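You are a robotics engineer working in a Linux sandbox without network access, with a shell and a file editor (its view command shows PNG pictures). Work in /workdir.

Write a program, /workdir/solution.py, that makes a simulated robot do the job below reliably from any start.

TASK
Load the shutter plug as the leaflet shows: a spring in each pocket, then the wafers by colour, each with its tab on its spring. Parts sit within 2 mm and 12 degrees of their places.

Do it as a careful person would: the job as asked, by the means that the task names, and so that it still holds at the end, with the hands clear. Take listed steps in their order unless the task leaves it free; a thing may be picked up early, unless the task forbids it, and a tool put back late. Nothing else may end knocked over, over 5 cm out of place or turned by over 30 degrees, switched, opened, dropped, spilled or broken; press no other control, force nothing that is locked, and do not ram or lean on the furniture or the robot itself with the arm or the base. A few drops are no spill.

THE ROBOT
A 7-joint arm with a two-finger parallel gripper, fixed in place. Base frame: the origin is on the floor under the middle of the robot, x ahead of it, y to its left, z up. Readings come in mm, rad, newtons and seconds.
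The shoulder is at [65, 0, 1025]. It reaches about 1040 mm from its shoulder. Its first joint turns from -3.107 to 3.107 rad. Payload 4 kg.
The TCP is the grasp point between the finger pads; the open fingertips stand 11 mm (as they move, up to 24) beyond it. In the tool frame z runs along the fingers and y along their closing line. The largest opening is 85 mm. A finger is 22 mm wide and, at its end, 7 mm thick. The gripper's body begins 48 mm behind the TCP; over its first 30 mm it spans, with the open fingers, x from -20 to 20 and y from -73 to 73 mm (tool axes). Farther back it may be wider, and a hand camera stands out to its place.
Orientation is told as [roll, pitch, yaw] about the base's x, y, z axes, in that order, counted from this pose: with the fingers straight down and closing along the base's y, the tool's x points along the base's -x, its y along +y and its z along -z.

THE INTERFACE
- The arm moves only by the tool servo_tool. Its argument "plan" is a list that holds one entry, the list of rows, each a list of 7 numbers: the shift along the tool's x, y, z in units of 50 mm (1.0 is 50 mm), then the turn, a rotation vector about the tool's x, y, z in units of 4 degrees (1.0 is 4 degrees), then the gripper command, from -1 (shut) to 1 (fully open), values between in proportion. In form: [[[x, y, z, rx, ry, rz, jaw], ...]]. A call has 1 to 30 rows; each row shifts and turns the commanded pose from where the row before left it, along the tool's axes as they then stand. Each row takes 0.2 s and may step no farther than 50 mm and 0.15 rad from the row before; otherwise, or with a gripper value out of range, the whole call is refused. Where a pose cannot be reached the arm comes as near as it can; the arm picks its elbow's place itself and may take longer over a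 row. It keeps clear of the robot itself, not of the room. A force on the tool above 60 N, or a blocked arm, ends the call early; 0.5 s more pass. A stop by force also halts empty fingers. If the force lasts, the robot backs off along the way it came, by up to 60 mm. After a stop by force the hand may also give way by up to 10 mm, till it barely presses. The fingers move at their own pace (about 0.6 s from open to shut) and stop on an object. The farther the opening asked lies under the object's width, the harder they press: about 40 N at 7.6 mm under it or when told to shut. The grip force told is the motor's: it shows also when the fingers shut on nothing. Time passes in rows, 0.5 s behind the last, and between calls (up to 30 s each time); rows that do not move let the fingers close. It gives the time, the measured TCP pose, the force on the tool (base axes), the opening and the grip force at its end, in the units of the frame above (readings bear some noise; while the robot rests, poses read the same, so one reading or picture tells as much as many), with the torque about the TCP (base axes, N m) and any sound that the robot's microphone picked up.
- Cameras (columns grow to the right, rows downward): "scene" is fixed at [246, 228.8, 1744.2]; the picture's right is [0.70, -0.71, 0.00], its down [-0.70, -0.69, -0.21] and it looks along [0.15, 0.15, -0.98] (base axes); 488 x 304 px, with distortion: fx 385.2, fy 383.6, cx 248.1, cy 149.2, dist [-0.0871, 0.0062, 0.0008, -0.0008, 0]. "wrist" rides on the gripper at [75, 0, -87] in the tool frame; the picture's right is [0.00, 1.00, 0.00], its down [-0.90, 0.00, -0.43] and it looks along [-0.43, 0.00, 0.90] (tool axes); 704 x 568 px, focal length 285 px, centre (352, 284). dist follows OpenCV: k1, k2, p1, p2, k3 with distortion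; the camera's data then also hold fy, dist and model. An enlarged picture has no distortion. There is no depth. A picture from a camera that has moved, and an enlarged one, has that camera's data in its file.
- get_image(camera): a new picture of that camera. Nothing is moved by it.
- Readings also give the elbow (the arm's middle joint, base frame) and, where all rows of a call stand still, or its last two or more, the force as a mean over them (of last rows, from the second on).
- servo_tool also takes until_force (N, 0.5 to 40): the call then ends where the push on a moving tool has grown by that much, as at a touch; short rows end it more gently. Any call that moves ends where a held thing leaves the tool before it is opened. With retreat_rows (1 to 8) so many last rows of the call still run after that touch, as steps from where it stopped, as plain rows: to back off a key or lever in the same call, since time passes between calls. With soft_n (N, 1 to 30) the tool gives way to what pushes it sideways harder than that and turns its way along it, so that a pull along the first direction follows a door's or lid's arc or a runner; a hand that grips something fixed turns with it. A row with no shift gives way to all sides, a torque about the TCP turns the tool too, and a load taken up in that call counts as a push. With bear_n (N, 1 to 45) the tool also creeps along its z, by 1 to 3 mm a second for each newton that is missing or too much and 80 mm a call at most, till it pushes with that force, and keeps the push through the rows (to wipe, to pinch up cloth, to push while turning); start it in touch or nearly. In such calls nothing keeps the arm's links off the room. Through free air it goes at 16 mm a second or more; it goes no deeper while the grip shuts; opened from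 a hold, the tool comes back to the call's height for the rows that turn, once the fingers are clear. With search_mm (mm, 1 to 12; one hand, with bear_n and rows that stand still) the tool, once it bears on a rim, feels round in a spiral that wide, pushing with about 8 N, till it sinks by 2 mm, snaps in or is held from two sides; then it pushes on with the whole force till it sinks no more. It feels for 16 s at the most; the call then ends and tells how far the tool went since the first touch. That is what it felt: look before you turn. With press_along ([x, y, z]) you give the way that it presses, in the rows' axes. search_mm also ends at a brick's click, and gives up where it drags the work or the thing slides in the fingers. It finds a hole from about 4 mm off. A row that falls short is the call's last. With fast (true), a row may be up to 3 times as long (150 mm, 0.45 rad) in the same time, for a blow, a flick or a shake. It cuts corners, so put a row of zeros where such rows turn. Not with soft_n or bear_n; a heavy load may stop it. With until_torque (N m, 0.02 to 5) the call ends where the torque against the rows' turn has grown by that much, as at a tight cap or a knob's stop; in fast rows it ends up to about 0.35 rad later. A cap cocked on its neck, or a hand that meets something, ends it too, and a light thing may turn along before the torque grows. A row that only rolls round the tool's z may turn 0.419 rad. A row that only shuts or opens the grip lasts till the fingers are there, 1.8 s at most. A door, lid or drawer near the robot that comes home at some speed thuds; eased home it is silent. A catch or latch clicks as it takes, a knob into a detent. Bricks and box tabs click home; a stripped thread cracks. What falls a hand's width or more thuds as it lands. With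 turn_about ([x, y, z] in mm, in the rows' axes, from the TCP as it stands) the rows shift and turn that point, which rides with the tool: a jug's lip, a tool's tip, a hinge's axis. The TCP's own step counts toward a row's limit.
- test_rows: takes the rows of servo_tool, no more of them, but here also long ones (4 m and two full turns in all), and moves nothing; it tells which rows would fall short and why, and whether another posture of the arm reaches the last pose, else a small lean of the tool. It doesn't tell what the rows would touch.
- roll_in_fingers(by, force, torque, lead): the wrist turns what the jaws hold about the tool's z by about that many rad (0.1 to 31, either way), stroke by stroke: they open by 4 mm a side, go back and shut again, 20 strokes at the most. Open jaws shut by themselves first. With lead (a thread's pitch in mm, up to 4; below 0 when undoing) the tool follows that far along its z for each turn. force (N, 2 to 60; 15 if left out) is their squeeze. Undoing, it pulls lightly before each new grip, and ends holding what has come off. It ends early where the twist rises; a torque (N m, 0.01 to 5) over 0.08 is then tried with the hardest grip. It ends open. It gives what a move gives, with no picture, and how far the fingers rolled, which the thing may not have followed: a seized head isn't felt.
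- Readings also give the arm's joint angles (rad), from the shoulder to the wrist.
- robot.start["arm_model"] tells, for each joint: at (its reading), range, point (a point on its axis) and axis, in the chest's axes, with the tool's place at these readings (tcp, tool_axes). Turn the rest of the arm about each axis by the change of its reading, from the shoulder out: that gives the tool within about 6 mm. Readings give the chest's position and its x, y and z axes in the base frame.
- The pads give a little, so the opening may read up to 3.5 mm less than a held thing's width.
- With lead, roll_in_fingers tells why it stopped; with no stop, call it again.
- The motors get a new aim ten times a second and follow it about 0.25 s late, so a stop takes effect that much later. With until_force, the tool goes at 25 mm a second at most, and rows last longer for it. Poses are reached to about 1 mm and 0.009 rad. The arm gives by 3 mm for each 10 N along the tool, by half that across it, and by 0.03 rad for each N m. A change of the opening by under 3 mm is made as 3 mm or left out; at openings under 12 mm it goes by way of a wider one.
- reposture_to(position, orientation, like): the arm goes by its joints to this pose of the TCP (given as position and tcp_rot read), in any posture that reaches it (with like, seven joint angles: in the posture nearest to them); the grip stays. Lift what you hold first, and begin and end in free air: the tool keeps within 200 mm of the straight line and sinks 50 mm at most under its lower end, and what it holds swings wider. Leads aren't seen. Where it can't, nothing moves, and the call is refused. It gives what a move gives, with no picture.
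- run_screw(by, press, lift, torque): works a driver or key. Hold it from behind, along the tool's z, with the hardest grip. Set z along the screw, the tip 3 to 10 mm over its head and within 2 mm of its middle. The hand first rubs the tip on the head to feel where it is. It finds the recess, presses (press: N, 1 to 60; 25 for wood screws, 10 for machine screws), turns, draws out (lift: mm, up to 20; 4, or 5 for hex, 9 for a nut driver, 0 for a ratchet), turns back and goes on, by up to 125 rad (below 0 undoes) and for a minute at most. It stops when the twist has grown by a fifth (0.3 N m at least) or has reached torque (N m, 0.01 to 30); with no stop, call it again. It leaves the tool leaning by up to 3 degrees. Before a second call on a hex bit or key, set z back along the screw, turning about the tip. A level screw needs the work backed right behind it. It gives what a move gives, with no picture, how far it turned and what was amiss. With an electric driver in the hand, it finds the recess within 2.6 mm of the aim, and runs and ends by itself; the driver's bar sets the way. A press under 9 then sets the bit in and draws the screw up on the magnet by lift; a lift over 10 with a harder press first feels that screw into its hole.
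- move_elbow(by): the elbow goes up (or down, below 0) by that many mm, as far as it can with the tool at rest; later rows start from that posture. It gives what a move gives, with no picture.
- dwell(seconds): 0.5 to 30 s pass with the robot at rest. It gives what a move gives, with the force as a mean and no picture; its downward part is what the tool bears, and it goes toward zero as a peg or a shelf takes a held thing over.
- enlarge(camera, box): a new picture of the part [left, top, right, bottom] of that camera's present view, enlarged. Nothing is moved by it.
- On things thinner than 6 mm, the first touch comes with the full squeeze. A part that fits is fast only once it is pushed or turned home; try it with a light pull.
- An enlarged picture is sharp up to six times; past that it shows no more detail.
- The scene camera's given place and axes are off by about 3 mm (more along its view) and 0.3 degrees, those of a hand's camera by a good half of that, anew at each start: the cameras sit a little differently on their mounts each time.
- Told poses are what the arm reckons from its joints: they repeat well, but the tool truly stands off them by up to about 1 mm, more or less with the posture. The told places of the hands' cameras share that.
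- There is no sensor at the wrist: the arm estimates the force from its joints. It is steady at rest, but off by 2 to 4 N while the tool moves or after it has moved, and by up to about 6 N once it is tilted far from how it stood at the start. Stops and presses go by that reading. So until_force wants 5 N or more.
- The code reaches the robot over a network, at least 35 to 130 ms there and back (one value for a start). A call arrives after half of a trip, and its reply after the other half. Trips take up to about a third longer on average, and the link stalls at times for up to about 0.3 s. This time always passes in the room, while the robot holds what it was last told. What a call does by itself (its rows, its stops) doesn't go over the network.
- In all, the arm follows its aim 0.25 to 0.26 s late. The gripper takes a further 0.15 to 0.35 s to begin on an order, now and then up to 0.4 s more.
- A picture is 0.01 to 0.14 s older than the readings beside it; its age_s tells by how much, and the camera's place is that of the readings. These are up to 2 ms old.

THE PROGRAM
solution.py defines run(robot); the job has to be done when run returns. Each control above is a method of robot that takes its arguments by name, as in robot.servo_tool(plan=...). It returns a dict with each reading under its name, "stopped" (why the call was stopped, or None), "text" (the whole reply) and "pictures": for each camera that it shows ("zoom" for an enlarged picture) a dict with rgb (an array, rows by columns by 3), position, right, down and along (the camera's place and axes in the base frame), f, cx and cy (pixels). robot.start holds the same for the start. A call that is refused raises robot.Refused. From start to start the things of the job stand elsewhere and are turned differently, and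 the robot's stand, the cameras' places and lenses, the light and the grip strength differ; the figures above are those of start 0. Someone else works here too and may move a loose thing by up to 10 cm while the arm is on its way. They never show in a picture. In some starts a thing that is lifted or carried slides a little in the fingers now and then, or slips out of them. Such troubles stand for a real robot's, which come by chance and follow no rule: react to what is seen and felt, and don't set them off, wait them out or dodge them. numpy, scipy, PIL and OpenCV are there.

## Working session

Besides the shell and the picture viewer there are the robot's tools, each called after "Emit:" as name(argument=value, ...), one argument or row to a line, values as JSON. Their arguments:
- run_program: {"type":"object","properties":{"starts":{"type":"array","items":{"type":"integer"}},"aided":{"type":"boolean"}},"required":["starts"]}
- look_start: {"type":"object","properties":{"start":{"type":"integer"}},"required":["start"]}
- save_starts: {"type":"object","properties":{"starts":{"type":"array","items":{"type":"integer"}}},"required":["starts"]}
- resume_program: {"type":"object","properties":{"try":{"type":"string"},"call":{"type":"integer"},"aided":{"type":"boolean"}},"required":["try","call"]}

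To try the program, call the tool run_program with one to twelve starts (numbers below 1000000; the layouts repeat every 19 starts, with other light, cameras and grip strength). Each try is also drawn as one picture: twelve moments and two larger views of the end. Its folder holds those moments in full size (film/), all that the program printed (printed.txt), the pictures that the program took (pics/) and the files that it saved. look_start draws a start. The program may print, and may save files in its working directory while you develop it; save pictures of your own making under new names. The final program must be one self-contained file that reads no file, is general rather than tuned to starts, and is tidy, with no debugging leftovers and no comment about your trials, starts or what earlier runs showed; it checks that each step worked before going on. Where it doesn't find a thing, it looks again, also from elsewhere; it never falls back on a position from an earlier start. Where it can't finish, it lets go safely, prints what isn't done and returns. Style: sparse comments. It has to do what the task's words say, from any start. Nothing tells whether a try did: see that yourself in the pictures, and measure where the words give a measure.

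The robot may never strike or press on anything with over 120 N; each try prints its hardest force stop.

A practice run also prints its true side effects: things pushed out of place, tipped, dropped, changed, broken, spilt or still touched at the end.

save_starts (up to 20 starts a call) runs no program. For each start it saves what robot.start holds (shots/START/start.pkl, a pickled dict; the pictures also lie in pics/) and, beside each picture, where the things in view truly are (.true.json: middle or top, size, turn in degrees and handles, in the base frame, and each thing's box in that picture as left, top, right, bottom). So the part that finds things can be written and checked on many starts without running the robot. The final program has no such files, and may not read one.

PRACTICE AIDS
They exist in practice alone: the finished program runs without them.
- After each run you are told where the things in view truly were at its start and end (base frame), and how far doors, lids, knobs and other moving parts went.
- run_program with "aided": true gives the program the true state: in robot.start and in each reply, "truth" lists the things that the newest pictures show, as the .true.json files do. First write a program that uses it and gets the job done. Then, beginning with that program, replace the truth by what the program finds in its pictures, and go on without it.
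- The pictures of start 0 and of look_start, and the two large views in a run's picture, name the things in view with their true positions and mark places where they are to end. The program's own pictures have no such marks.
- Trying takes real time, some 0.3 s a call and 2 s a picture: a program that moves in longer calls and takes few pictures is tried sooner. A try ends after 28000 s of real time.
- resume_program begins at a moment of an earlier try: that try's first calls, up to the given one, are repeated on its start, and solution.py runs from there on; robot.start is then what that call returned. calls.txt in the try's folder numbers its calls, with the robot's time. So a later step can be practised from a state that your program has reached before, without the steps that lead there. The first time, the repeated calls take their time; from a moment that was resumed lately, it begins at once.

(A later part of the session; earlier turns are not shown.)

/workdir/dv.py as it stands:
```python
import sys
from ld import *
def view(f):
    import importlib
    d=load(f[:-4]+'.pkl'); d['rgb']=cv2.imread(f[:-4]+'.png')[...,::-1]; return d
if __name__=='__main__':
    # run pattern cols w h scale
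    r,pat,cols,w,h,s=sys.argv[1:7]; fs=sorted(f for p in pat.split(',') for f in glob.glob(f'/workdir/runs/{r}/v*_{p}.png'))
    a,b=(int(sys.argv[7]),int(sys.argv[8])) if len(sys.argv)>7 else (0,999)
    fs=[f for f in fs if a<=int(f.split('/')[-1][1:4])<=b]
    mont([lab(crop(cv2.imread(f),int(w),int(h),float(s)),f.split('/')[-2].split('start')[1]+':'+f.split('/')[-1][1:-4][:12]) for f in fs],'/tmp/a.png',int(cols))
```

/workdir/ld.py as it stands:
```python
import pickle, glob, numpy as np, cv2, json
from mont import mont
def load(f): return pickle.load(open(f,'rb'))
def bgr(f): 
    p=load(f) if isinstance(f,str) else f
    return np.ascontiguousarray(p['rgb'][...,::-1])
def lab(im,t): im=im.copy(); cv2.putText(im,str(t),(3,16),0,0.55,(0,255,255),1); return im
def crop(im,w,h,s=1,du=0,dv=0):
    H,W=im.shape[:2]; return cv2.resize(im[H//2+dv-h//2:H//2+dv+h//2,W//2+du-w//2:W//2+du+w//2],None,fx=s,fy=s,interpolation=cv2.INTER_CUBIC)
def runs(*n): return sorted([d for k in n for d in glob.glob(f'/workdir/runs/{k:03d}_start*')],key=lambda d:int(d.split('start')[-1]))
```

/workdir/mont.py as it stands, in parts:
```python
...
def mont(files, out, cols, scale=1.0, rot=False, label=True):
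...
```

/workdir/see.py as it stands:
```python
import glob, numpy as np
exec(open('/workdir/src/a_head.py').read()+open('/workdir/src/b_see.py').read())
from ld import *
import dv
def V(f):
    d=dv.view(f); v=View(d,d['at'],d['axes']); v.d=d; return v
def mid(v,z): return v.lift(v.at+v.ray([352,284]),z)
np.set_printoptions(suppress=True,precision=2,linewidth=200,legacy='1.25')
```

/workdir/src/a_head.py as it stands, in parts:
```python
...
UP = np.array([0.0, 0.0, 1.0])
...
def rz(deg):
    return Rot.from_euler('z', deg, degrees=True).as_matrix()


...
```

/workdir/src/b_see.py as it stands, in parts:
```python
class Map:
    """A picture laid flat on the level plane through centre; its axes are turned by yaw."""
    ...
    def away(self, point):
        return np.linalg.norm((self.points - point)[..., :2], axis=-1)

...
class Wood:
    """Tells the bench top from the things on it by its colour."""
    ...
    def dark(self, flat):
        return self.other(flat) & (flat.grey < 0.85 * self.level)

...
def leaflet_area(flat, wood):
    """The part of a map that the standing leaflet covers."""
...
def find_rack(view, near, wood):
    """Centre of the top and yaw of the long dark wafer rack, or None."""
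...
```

```bash
cd /workdir; cat runs/020_start8/log.txt; cat runs/020_start10/log.txt | cut -c1-260
```

```text
Not done: the arm did not get there
Traceback (most recent call last):
  File "solution.py", line 878, in run
    try: _run(robot)
         ~~~~^^^^^^^
  File "solution.py", line 853, in run
    job.arm.go(job.arm.p + 100 * UP)
    ~~~~~~~~~~^^^^^^^^^^^^^^^^^^^^^^
  File "solution.py", line 477, in go
    raise Missed('the arm did not get there')
<run_path>.Missed: the arm did not get there
real time 4.7856223583221436
mount [ 75.9   -0.15 -89.72] 0.9036144578313253
      [v001_find_plug t=8.2]
      [v002_find_plug t=8.2]
plug [496.07 386.57 775.36] -44.82237077993934 1.0
      [v003_over t=10.2]
      [v004_plug t=16.4]
fit (array([495.  , 389.02, 776.85]), -44.83125168557907, 0.9316939890710383)
      [v005_plug t=17.9]
fit (array([494.79, 389.04, 777.33]), -44.74801388605885, 0.9180327868852459)
      [v006_check t=20.0]
pockets 1.0 [-0.58 -0.77 -0.62 -0.78 -0.65 -0.85]
      [v007_tile t=24.3]
spot 0.21 [-63.31 -56.42 -28.  ]
spot 0.2 [-175.32    5.36  -28.  ]
      [v008_spring t=28.9]
ring [-64.78 -54.83 -25.8 ] 0.7934295 coil [410.21 392.54 743.09] 90 0.037095267325639725
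grip 4 -44.78963278581896
lower 6 0.2 [415.2 390.3 781.1] [0.0, 1.1, 0.0]
lower 10 0.3 [415.7 390.9 771.2] [0.6, 1.5, 1.6]
held [ 7.19 -0.   30.13] 4.0
      [v009_held t=50.6]
follow [ 0.34  0.1  -0.  ] 0.5294117647058824
slot 0 [-15.98   9.44  14.02]
lower 6 -0.1 [494.6 401.4 815.1] [1.8, 2.3, 1.0]
lower 3 -0.2 [493.9 400.2 812.1] [-0.6, 1.5, 1.3]
      [v010_check t=70.0]
pockets 0.9726775956284153 [ 0.34 -0.74 -0.58 -0.72 -0.67 -0.82]
      [v011_spring t=72.1]
ring [-175.66    6.72  -25.8 ] 0.83028907 coil [377.24 519.8  743.09] 45 0.038531601428985596
grip 4 -2.7896327858189593
lower 6 0.1 [382.4 517.7 781.4] [1.2, 1.8, 2.1]
lower 10 -0.2 [381.8 517.2 771.1] [-0.5, 1.5, 1.6]
held [ 6.91  0.   30.  ] 4.0
      [v012_held t=95.5]
follow [ 0.18 -0.15 -0.18] 0.7595628415300546
slot 2 [-3.34  9.29 13.53]
lower 6 -0.1 [504.  392.6 814.5] [0.2, 0.0, 0.3]
lower 3 -0.1 [502.8 391.4 811.8] [0.6, 0.8, 0.3]
      [v013_check t=112.2]
pockets 0.9644808743169399 [ 0.32 -0.73  0.16 -0.78 -0.69 -0.81]
      [v014_tile t=116.6]
      [v015_tile t=118.7]
spot 0.22 [-241.6   -95.38  -28.  ]
spot 0.2 [-201.99 -111.4   -28.  ]
      [v016_spring t=123.1]
ring [-241.94  -94.93  -25.8 ] 0.63064283 coil [259.55 491.77 743.09] 0 0.03680302947759628
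grip 4 -44.78963278581896
lower 6 0.4 [261.5 486.1 782.2] [-1.0, 0.7, 1.1]
lower 10 -0.2 [261.5 485.9 771.6] [-0.8, 0.4, 0.8]
held [ 7.82  0.   30.53] 4.0
      [v017_held t=145.6]
follow [ 0.01 -0.16 -0.04] 0.9016393442622951
slot 4 [ 9.53  9.42 13.5 ]
lower 6 0.1 [513.3 382.5 815.2] [-1.3, -0.9, 2.2]
lower 3 -0.1 [512.3 381.4 812.3] [1.4, 2.3, 1.7]
      [v018_check t=162.3]
pockets 0.9590163934426229 [ 0.35 -0.72  0.16 -0.81  0.4  -0.8 ]
      [v019_spring t=164.9]
ring [-203.25 -110.9   -25.8 ] 0.8940597 coil [272.33 449.95 743.09] 90 0.038200050592422485
grip 4 -44.78963278581896
lower 6 -0.2 [278.  448.1 781.4] [0.7, 1.8, 1.1]
lower 10 -0.4 [277.9 448.4 771.2] [1.1, 2.3, 0.9]
held [ 7.24 -0.   30.11] 4.0
      [v020_held t=181.6]
follow [-0.15  0.14 -0.  ] 0.6253443526170799
slot 1 [-9.88 -9.4  14.13]
lower 6 -0.5 [486.6 383.8 814.8] [-1.3, 0.6, 0.1]
lower 3 0.3 [488.1 385.3 811.8] [-1.0, 2.0, 1.1]
      [v021_check t=195.7]
pockets 0.9508196721311475 [ 0.35  0.05  0.2  -0.76  0.32 -0.83]
      [v022_tile t=200.0]
spot 0.23 [ -68.53 -117.85  -28.  ]
spot 0.19 [-138.06 -117.13  -28.  ]
      [v023_spring t=204.6]
ring [ -69.04 -117.68  -25.8 ] 0.8268659 coil [366.14 353.97 743.09] 0 0.03797709196805954
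grip 4 -44.78963278581896
lower 6 -0.4 [368.3 348.2 780.6] [2.7, 1.4, 1.8]
lower 10 0.2 [368.4 348.6 771.2] [2.3, 0.2, 1.2]
held [ 7.65 -0.   30.13] 4.0
      [v024_held t=226.2]
follow [0.07 0.02 0.01] 0.7650273224043715
slot 3 [ 3.45 -9.52 14.15]
lower 6 -0.3 [495.8 374.4 815.1] [0.3, 2.6, 0.4]
lower 3 -0.1 [497.3 375.9 812.4] [-1.3, 1.7, 1.4]
      [v025_check t=242.8]
pockets 0.9426229508196722 [ 0.38  0.01  0.21  0.11  0.35 -0.82]
      [v026_spring t=245.2]
ring [-137.91 -116.14  -25.8 ] 0.64435786 coil [317.45 405.87 743.09] 45 0.036926522850990295
grip 4 -44.78963278581896
lower 6 0.2 [320.4 397.8 781.6] [-2.0, 1.6, 2.1]
lower 10 0.4 [321.  398.6 771.8] [-1.8, 3.0, 1.5]
held [ 7.58 -0.   30.73] 4.0
      [v027_held t=264.7]
follow [-0.2   0.04  0.06] 0.8661202185792349
slot 5 [16.07 -9.28 14.32]
lower 6 -0.1 [505.5 365.7 816. ] [0.0, 1.4, 0.5]
lower 3 -0.1 [506.7 366.8 812.8] [0.3, 1.4, 1.7]
      [v028_check t=278.8]
pockets 0.9371584699453552 [0.36 0.04 0.22 0.14 0.33 0.2 ]
      [v029_plug t=284.6]
fit (array([494.94, 388.81, 776.87]), -44.85976309892843, 0.8691588785046729)
      [v030_plug t=286.1]
fit (array([494.55, 388.8 , 777.06]), -44.89528292072684, 0.8476190476190476)
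      [v031_over t=289.0]
rack None
      [v032_over t=291.3]
rack None
      [v033_over t=294.3]
rack (array([645.21, 242.01, 759.96]), 138.0)
      [v034_wafer t=297.3]
wafer 0 (array([592.66, 292.26, 774.96]), -43.01478447715124, 1, 'brass', {'score': 0.3357650935649872, 'share': 0.6527777777777778, 'top': array([166.99, 133.96,  46.19], dtype=float32), 'neutral': array([76.28, 76.58, 68.36], dtype=float32)})
      [v035_wafer t=298.9]
wafer 1 (array([613.33, 273.18, 774.96]), -42.044334527066944, 1, 'brass', {'score': 0.34799134731292725, 'share': 0.6111111111111112, 'top': array([169.24, 135.61,  46.31], dtype=float32), 'neutral': array([74.67, 74.91, 66.61], dtype=float32)})
      [v036_wafer t=300.4]
wafer 2 (array([633.95, 254.28, 774.96]), -42.094624578953315, 1, 'steel', {'score': 0.34250301122665405, 'share': 0.6111111111111112, 'top': array([144.31, 147.82, 131.27], dtype=float32), 'neutral': array([76.24, 76.79, 69.18], dtype=float32)})
      [v037_wafer t=302.1]
wafer 3 (array([654.56, 235.23, 774.96]), -42.53092043671038, 1, 'steel', {'score': 0.34568697214126587, 'share': 0.7777777777777778, 'top': array([141.67, 145.  , 129.27], dtype=float32), 'neutral': array([76.77, 77.34, 69.77], dtype=float32)})
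      [v038_wafer t=303.6]
wafer 4 (array([675.27, 216.36, 774.96]), -42.10988014268304, 1, 'copper', {'score': 0.34763506054878235, 'share': 0.7083333333333334, 'top': array([159.5 ,  81.78,  39.71], dtype=float32), 'neutral': array([74.91, 74.78, 66.62], dtype=float32)})
      [v039_pre t=312.7]
lower 7 0.6 [671.3 211.7 796.9] [1.1, 0.3, 1.7]
lower 3 0.6 [671.4 211.6 793.9] [0.8, 1.5, 0.9]
held [ 5.96 -0.   40.97] 2.0
      [v040_wlift t=320.0]
      [v041_wheld t=322.8]
follow [0.1  0.08 0.39] 0.7111111111111111
slot 0 0 0 [-16.11   0.17  13.58]
lower 4 -0.4 [479.3 396.2 827.1] [0.3, 1.0, 0.2]
lower 3 -0.3 [479.1 396.  824.2] [0.0, 2.7, 1.6]
lower 4 0.0 [479.2 395.9 820.5] [1.0, 3.9, 0.8]
lower 3 0.0 [479.3 395.6 817.5] [1.1, 2.3, 1.7]
      [v042_wcheck t=340.3]
      [v043_wafer t=347.0]
wafer 0 (array([591.8 , 291.86, 774.95]), -42.05887825327884, 1, 'brass', {'score': 0.34367993474006653, 'share': 0.7083333333333334, 'top': array([138.76, 108.38,  36.27], dtype=float32), 'neutral': array([61.85, 61.84, 53.78], dtype=float32)})
      [v044_pre t=353.4]
lower 7 -0.4 [596.4 295.9 796.3] [-0.3, 0.6, -0.2]
lower 3 0.2 [596.4 295.9 793.9] [0.4, 1.2, -1.2]
held [ 6.08  0.   40.95] 2.0
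      [v045_wlift t=360.4]
   STOP 366.4 stopped in row 26: the held thing left the tool; the commanded pose is now the measured one [485.7, 389.4, 871.1] 0.0
MISSED stopped in row 26: the held thing left the tool; the commanded pose is now the measured one [485.7 389.4 871.1] 0.0
      [v046_missed t=368.2]
      [v047_wafer t=374.5]
wafer 1 (array([612.83, 272.81, 774.95]), -42.290175446645854, 1, 'brass', {'score': 0.3354020118713379, 'share': 0.6666666666666666, 'top': array([144.98, 112.92,  38.18], dtype=float32), 'neutral': array([63.82, 64.05, 55.91], dtype=float32)})
      [v048_pre t=383.7]
lower 7 0.2 [616.9 277.6 796.6] [1.7, 0.2, 3.1]
lower 3 0.1 [616.9 277.5 793.5] [-0.1, 0.9, 0.8]
held [ 6.21 -0.   40.55] 2.0
      [v049_wlift t=390.9]
      [v050_wheld t=397.9]
follow [ 0.24 -0.19 -0.  ] 0.8622047244094488
slot 1 0 0 [-9.92  0.01 14.09]
lower 4 0.1 [483.7 391.2 827.7] [1.0, 1.5, 2.2]
lower 3 0.1 [483.7 391.2 824.7] [0.3, 2.4, 1.8]
lower 4 -0.7 [483.7 391.4 819.9] [-0.7, 2.9, 0.5]
lower 3 0.0 [483.8 391.  817.6] [-0.3, 1.5, 0.1]
      [v051_wcheck t=412.6]
      [v052_wafer t=415.2]
wafer 2 (array([634.01, 254.51, 774.95]), -42.68150783001377, 1, 'steel', {'score': 0.34787389636039734, 'share': 0.5833333333333334, 'top': array([134.83, 137.91, 122.24], dtype=float32), 'neutral': array([72.38, 72.86, 65.6 ], dtype=float32)})
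      [v053_pre t=421.7]
lower 7 0.2 [630.3 249.9 797.1] [0.5, 0.9, 1.5]
lower 3 0.3 [630.5 249.8 794.2] [0.5, 1.3, 0.7]
held [ 5.84 -0.   41.25] 2.0
   STOP 428.9 stopped in row 5: the held thing left the tool; the commanded pose is now the measured one [630.7, 250.2, 809.6] 0.0
MISSED stopped in row 5: the held thing left the tool; the commanded pose is now the measured one [630.7 250.2 809.6] 0.0
      [v054_missed t=430.7]
      [v055_wafer t=432.8]
wafer 3 (array([654.38, 235.32, 774.95]), -42.56062355436866, 1, 'steel', {'score': 0.3437404930591583, 'share': 0.5694444444444444, 'top': array([148.83, 152.54, 136.09], dtype=float32), 'neutral': array([81.66, 82.26, 74.28], dtype=float32)})
      [v056_pre t=439.2]
lower 7 -0.3 [650.5 230.4 796.2] [0.4, 1.1, 0.1]
lower 3 -0.3 [650.8 230.6 793.2] [0.0, -0.7, -0.9]
held [ 5.82 -0.   40.26] 2.0
   STOP 445.9 stopped in row 5: the held thing left the tool; the commanded pose is now the measured one [650.6, 230.7, 806.8] 0.0
MISSED stopped in row 5: the held thing left the tool; the commanded pose is now the measured one [650.6 230.7 806.8] 0.0
      [v057_missed t=447.8]
      [v058_wafer t=449.8]
wafer 5 (array([695.63, 197.68, 774.95]), -42.11905509331762, 1, 'copper', {'score': 0.3478274643421173, 'share': 0.6944444444444444, 'top': array([158.02,  81.42,  39.25], dtype=float32), 'neutral': array([74.75, 74.65, 66.54], dtype=float32)})
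MISSED no steel wafer was found [644.2 141.7 842. ] 14.0
      [v059_missed t=451.9]
      [v060_over t=455.2]
rack (array([645.37, 243.69, 759.96]), 138.0)
      [v061_wafer t=458.3]
wafer 0 None
      [v062_wafer t=459.8]
wafer 1 None
      [v063_wafer t=461.3]
wafer 2 (array([662.11, 282.3 , 774.96]), -43.123475835454926, -1, 'brass', {'score': 0.2835751175880432, 'share': 0.0, 'top': array([136.  , 119.41,  78.73], dtype=float32), 'neutral': array([69.68, 70.17, 62.98], dtype=float32)})
      [v064_wafer t=463.0]
wafer 3 None
      [v065_wafer t=464.5]
wafer 4 None
      [v066_wafer t=466.0]
wafer 5 None
MISSED no steel wafer was found [671.  169.6 841. ] 14.0
      [v067_missed t=468.1]
      [v068_over t=471.6]
rack None
      [v069_over t=474.0]
rack None
      [v070_over t=476.9]
rack (array([643.37, 243.69, 759.96]), 138.0)
      [v071_wafer t=480.0]
wafer 0 None
      [v072_wafer t=481.5]
wafer 1 None
      [v073_wafer t=483.0]
wafer 2 (array([636.77, 256.6 , 774.97]), -42.46635099509654, 1, 'steel', {'score': 0.26690196990966797, 'share': 0.6111111111111112, 'top': array([109.82, 111.57,  96.17], dtype=float32), 'neutral': array([77.41, 77.94, 70.18], dtype=float32)})
      [v074_pre t=494.7]
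lower 7 0.3 [633.  252.3 796.9] [0.8, 2.9, -0.3]
lower 3 0.1 [632.8 252.4 793.7] [-0.6, 4.4, 1.8]
held [ 5.95 -0.   40.71] 2.0
      [v075_wlift t=501.7]
   STOP 504.2 stopped in row 8: the held thing left the tool; the commanded pose is now the measured one [487.8, 386.0, 839.4] 0.0
MISSED stopped in row 8: the held thing left the tool; the commanded pose is now the measured one [487.8 386.  839.4] 0.0
      [v076_missed t=506.1]
Not done: wafer 3 is not in its slot
real time 279.7623324394226
```

```bash
cd /workdir; python3 dv.py 020_start10 pre,wlift,wheld,wcheck,missed 5 704 568 0.54; grep -n "" runs/020_start10/calls.txt | sed -n 168,200p | cut -d: -f2 | tr '\n' ';'; cat runs/020_start8/calls.txt
```

```text
168 294.3 s servo_tool;169 294.4 s get_image;170 297.3 s servo_tool;171 297.5 s enlarge;172 298.9 s servo_tool;173 299.1 s enlarge;174 300.4 s servo_tool;175 300.6 s enlarge;176 302.1 s servo_tool;177 302.2 s enlarge;178 303.6 s servo_tool;179 303.7 s enlarge;180 305.7 s servo_tool;181 307.1 s servo_tool;182 310.0 s servo_tool;183 312.7 s servo_tool;184 312.8 s enlarge;185 314.5 s servo_tool;186 315.9 s servo_tool;187 318.3 s servo_tool;188 320.0 s servo_tool;189 320.1 s enlarge;190 322.8 s servo_tool;191 323.0 s enlarge;192 324.5 s servo_tool;193 327.3 s servo_tool;194 330.0 s servo_tool;195 331.4 s servo_tool;196 332.6 s servo_tool;197 334.1 s servo_tool;198 335.4 s servo_tool;199 337.6 s servo_tool;200 339.1 s servo_tool;1 0.1 s get_image
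2 0.1 s get_image
3 4.2 s servo_tool
4 5.7 s servo_tool
5 6.5 s servo_tool
6 7.2 s servo_tool
7 8.8 s servo_tool
8 10.5 s servo_tool
```

View /tmp/a.png

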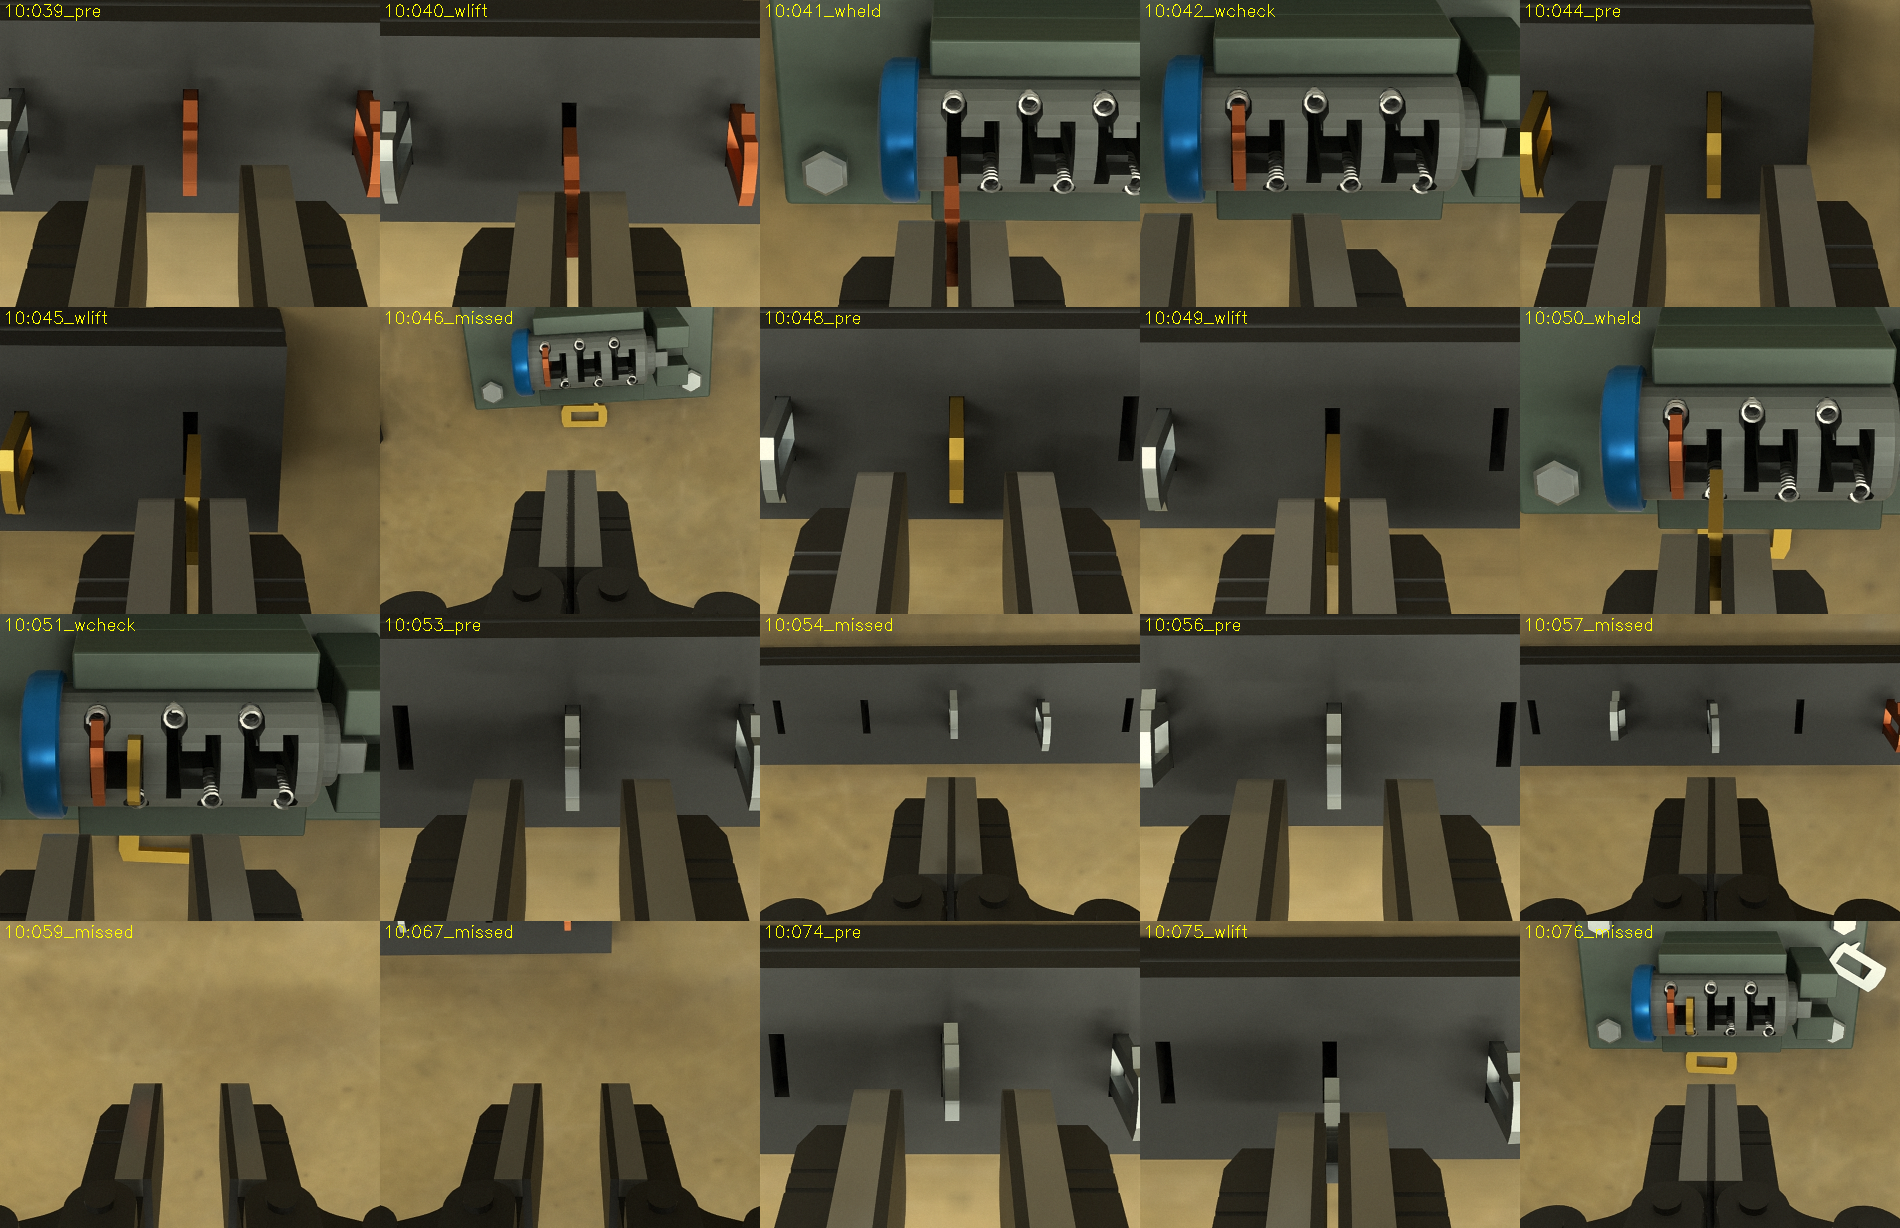

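```bash
cd /workdir; python3 - <<'E'
import pickle,numpy as np
np.set_printoptions(suppress=True,precision=2,linewidth=200)
for k in range(19):
    s=pickle.load(open(f'shots/{k}/start.pkl','rb')); sc=s['pictures']['scene']
    m=sc['position']+sc['along']*(740-sc['position'][2])/sc['along'][2]
    print(k,np.array(s['position']),np.array(s['tcp_rot']),np.array(s['joint angles']),m[:2])
E
cat > t8.py <<'E'
from see import *
ims=[]
c=np.array([495.,389,777]); yaw=-44.8
v=V('runs/020_start10/v003_over.png'); fl=Map(v,c-36*UP,yaw,(420,260),1.5); wood=Wood(fl.rgb[fl.away(c+rz(yaw)@[0,-60,0])<130])
im=fl.rgb.copy(); im[leaflet_area(fl,wood)]*=[1,.5,.5]; ims.append(cv2.resize(im[::-1,:,::-1].astype(np.uint8),(662,410)))
for n in ('031','032','033','060','068'):
    v=V(f'runs/020_start10/v{n}_over.png'); near=c+rz(yaw)@[80,-40,-17]
    print(find_rack(v,near,wood))
    flat=Map(v,near,0,330,2.0); im=flat.rgb.copy(); im[wood.dark(flat)]*=[3,.5,.5]; ims.append(cv2.resize(im.clip(0,255)[::-1,:,::-1].astype(np.uint8),(410,410)))
ims=[cv2.copyMakeBorder(i,0,0,0,662-i.shape[1],0) for i in ims]
mont(ims,'/tmp/a.png',3)
E
python3 t8.py
```

```text
0 [  46.4  373.8 1092.8] [0. 0. 0.] [ 1.59  0.15 -0.01  1.55  0.    1.45  1.54] [399.02 380.18]
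1 [ 243.3  390.2 1019.3] [0. 0. 0.] [ 1.11  0.32 -0.02  1.56  0.01  1.26  2.01] [382.58 303.33]
2 [ 463.6   10.2 1114.1] [ 0. -0. -0.] [ 2.25 -0.64  1.47  1.43  0.65  1.74  2.47] [508.06 441.1 ]
3 [ 150.7  434.7 1010.8] [0. 0. 0.] [ 1.34  0.35 -0.04  1.54  0.01  1.25  1.77] [479.25 326.84]
4 [ 149.6  434.7 1077.6] [0. 0. 0.] [ 1.4   0.32  0.05  1.37 -0.02  1.45  1.79] [344.49 347.35]
5 [ 481.2  252.6 1032.9] [ 0. -0. -0.] [ 0.29  0.48 -0.41  1.31  0.19  1.39  2.45] [491.77 519.06]
6 [ 186.2  420.5 1063.4] [0. 0. 0.] [ 1.27  0.31 -0.01  1.43  0.    1.4   1.86] [509.86 304.76]
7 [ 101.2  440.5 1079.2] [0. 0. 0.] [ 1.5   0.31  0.04  1.38 -0.01  1.45  1.68] [397.49 361.16]
8 [ 143.3  347.6 1114.9] [0. 0. 0.] [ 1.32  0.1  -0.01  1.53  0.    1.51  1.81] [448.88 514.4 ]
9 [  51.8  372.7 1094.3] [ 0.  0. -0.] [ 1.57  0.14 -0.02  1.55  0.    1.45  1.55] [426.88 437.06]
10 [ 115.7  357.5 1088.1] [ 0. -0.  0.] [ 1.41  0.12 -0.    1.59  0.    1.43  1.73] [449.31 381.  ]
11 [  86.   366.5 1084.1] [0. 0. 0.] [ 1.49  0.13 -0.01  1.59  0.    1.42  1.65] [408.61 329.45]
12 [ 256.   382.1 1075.4] [0. 0. 0.] [ 1.06  0.29 -0.05  1.42  0.01  1.43  2.03] [418.79 341.43]
13 [ 240.2  401.8 1060.4] [-0.  0.  0.] [ 1.12  0.32 -0.04  1.43  0.01  1.4   1.99] [439.54 374.61]
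14 [ 215.3  406.3 1048.6] [-0.  0.  0.] [ 1.17  0.31 -0.05  1.48  0.02  1.36  1.93] [341.37 322.08]
15 [ 452.9   78.8 1112.7] [0. 0. 0.] [-0.57  0.41 -1.17  1.38  0.37  1.59  2.58] [351.66 257.2 ]
16 [ 446.8  309.7 1039.3] [0. 0. 0.] [ 0.62  0.46 -0.09  1.28  0.04  1.4   2.44] [611.47 437.96]
17 [ 395.9  233.5 1107.8] [0. 0. 0.] [ 0.45  0.24 -0.2   1.39  0.05  1.52  2.49] [487.45 492.55]
18 [ 515.9   55.7 1040.1] [0. 0. 0.] [-0.52  0.61 -1.15  1.39  0.56  1.49  2.54] [473.13 396.85]
None
None
(array([645.58, 242.25, 760.  ]), 138.0)
None
None
```

View /tmp/a.png

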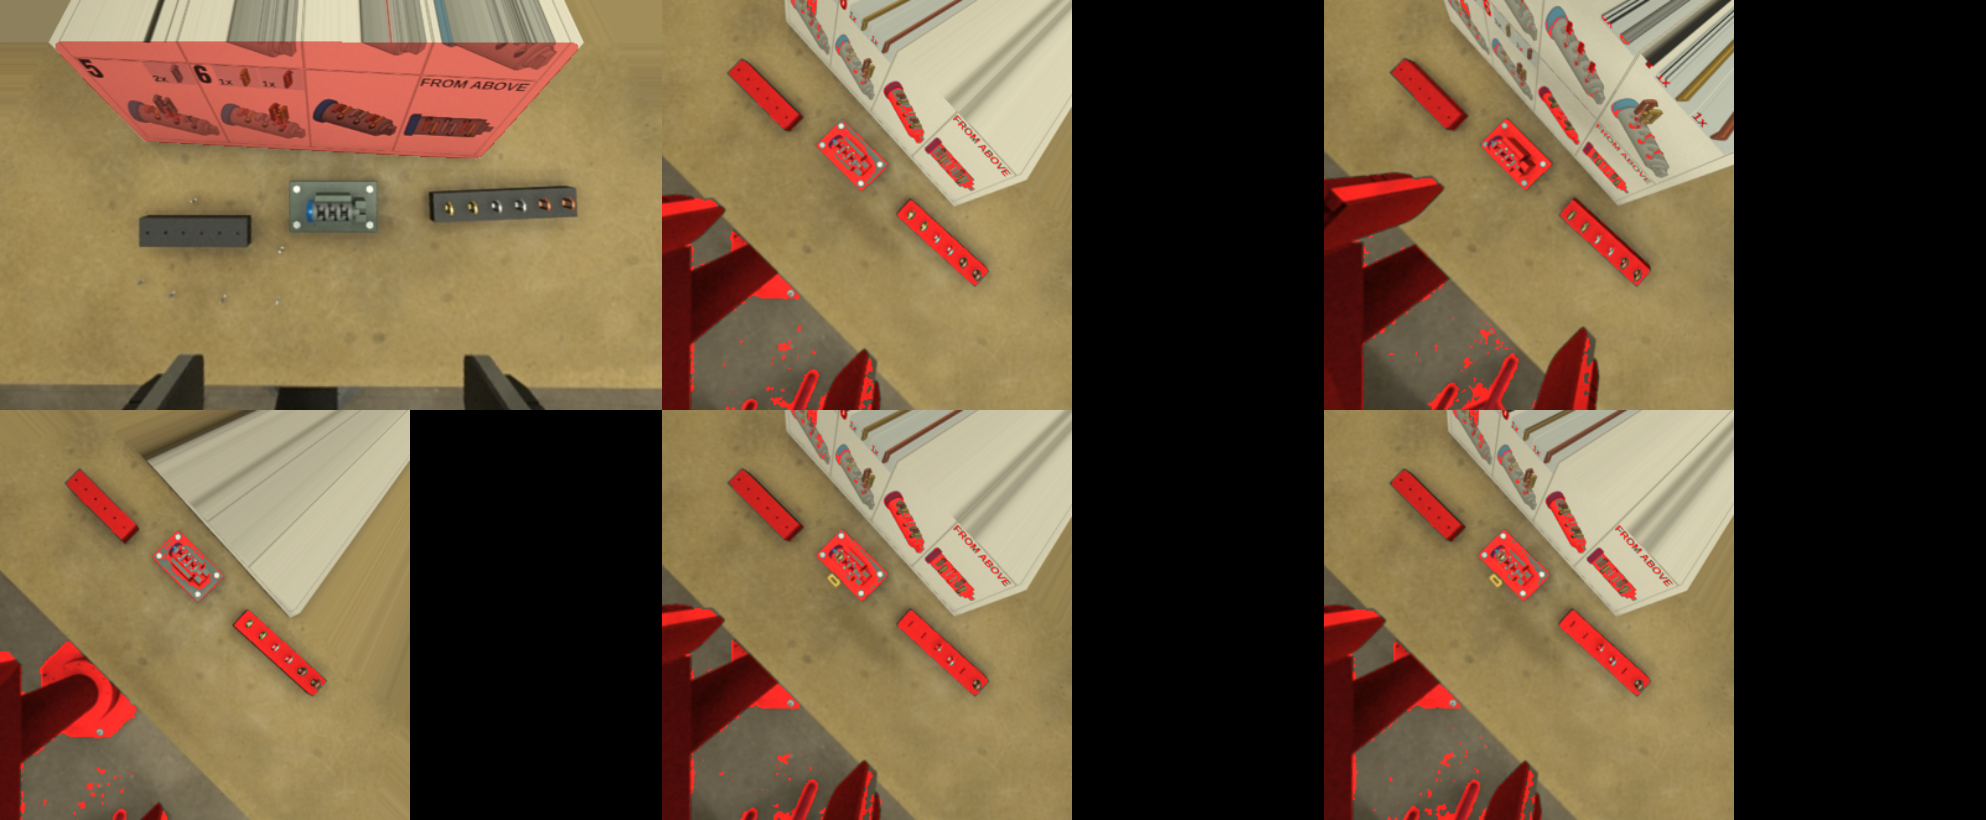

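```bash
cd /workdir; python3 - <<'E'
import pickle,numpy as np,json,glob
np.set_printoptions(suppress=True,precision=1,linewidth=200)
s=pickle.load(open('shots/0/start.pkl','rb')); print(s.keys()); m=s['arm_model']; print(m)
for k in range(19):
    s=pickle.load(open(f'shots/{k}/start.pkl','rb'))
    T=[]
    for f in glob.glob(f'shots/{k}/pics/*.true.json')+glob.glob(f'runs/01[67]_start{k}/truth.json'):
        t=json.load(open(f)); T+= t if isinstance(t,list) else t.get('things',[])
    r=lambda n: sorted({int(np.hypot(o['centre'][0]-65,o['centre'][1])) for o in T if n in o['name']})
    print(k,s['chest position'],'plug',r('plug'),'spr',r('wafer spring'),'waf',r(' wafer'),'rack',r('wafer holder'))
E
```

```text
dict_keys(['stopped', 'text', 't', 'position', 'tcp_rot', 'contact_force', 'wrist_torque', 'finger_gap', 'grasp_force', 'joint angles', 'elbow', 'chest position', 'chest axes', 'pictures', 'arm_model'])
{'at': [1.59296, 0.14626, -0.01274, 1.54828, 0.00175, 1.44496, 1.53659], 'range': [[-3.05433, 3.05433], [-2.19911, 2.19911], [-3.05433, 3.05433], [0.03491, 2.53073], [-3.05433, 3.05433], [-2.04204, 2.04204], [-3.05433, 3.05433]], 'point': [[60.0, 0.0, -128.4], [65.4, 0.1, 0.0], [71.1, 30.9, 208.1], [64.0, 61.3, 416.3], [50.4, 267.8, 390.6], [46.5, 372.9, 377.5], [46.3, 373.2, 210.1]], 'axis': [[0.0, 0.0, 1.0], [-0.9998, -0.0222, 0.0], [0.0032, -0.1456, -0.9893], [-0.9994, -0.0348, 0.0019], [0.0348, -0.9918, 0.1233], [-0.9994, -0.035, 0.0001], [0.0002, -0.0023, 1.0]], 'slides': [False, False, False, False, False, False, False], 'tcp': [46.3, 373.6, 68.0], 'tool_axes': [[-1.0, -0.0008, 0.0002], [-0.0008, 1.0, 0.0023], [-0.0002, 0.0023, -1.0]]}
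0 [-0.0, -0.0, 1024.9] plug [] spr [] waf [] rack []
1 [-0.0, 0.1, 1024.6] plug [579] spr [] waf [504, 505, 508, 513] rack [503]
2 [-0.1, 0.1, 1025.2] plug [629] spr [561, 582, 598, 604, 663, 708] waf [674, 676, 678, 682, 687, 693] rack [678]
3 [0.0, -0.1, 1024.8] plug [] spr [] waf [478, 494, 510, 528, 546] rack []
4 [0.0, -0.1, 1024.6] plug [530] spr [] waf [] rack []
5 [0.2, -0.1, 1024.8] plug [680] spr [649, 754] waf [603, 618, 635, 652, 671, 689] rack [643]
6 [-0.0, 0.1, 1024.7] plug [] spr [] waf [512] rack []
7 [-0.1, 0.0, 1024.7] plug [] spr [] waf [473, 474, 476, 477, 482] rack []
8 [0.1, -0.1, 1024.9] plug [679] spr [537, 601, 707, 720] waf [545, 562, 581, 600, 619, 640] rack [589]
9 [-0.1, 0.0, 1024.7] plug [] spr [] waf [514, 540] rack []
10 [0.1, 0.1, 1024.8] plug [579] spr [462, 475, 498, 525, 527, 603] waf [603, 614, 624, 635, 648, 662] rack [628]
11 [0.1, 0.1, 1024.8] plug [529] spr [493, 500, 517, 560, 599, 619] waf [368, 388, 409, 430, 453, 476] rack [419]
12 [-0.2, 0.1, 1024.9] plug [584] spr [483, 494, 507, 519, 592, 599] waf [518, 536, 555, 575, 595, 617] rack [564]
13 [0.1, 0.2, 1024.9] plug [529] spr [425, 455, 492, 504, 529, 540] waf [550, 553, 559, 564, 571, 580] rack [560]
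14 [0.0, -0.1, 1024.7] plug [530] spr [481, 493, 506, 527, 564, 610] waf [405, 417, 429, 443, 458, 475] rack [435]
15 [-0.2, -0.2, 1024.8] plug [530] spr [412, 448, 453, 470, 477, 563] waf [369, 381, 396, 412, 429, 447] rack [402]
16 [-0.1, -0.1, 1024.8] plug [579] spr [465, 609, 623, 624, 625, 658] waf [688, 694, 700, 707, 716, 725] rack [702]
17 [0.2, 0.1, 1024.8] plug [629] spr [559, 589, 661, 663, 687, 705] waf [634, 650, 666, 683, 702, 720] rack [674]
18 [-0.0, 0.1, 1024.7] plug [633] spr [566, 617, 658, 668, 703, 715] waf [509, 520, 532, 544, 558, 573] rack [536]
```

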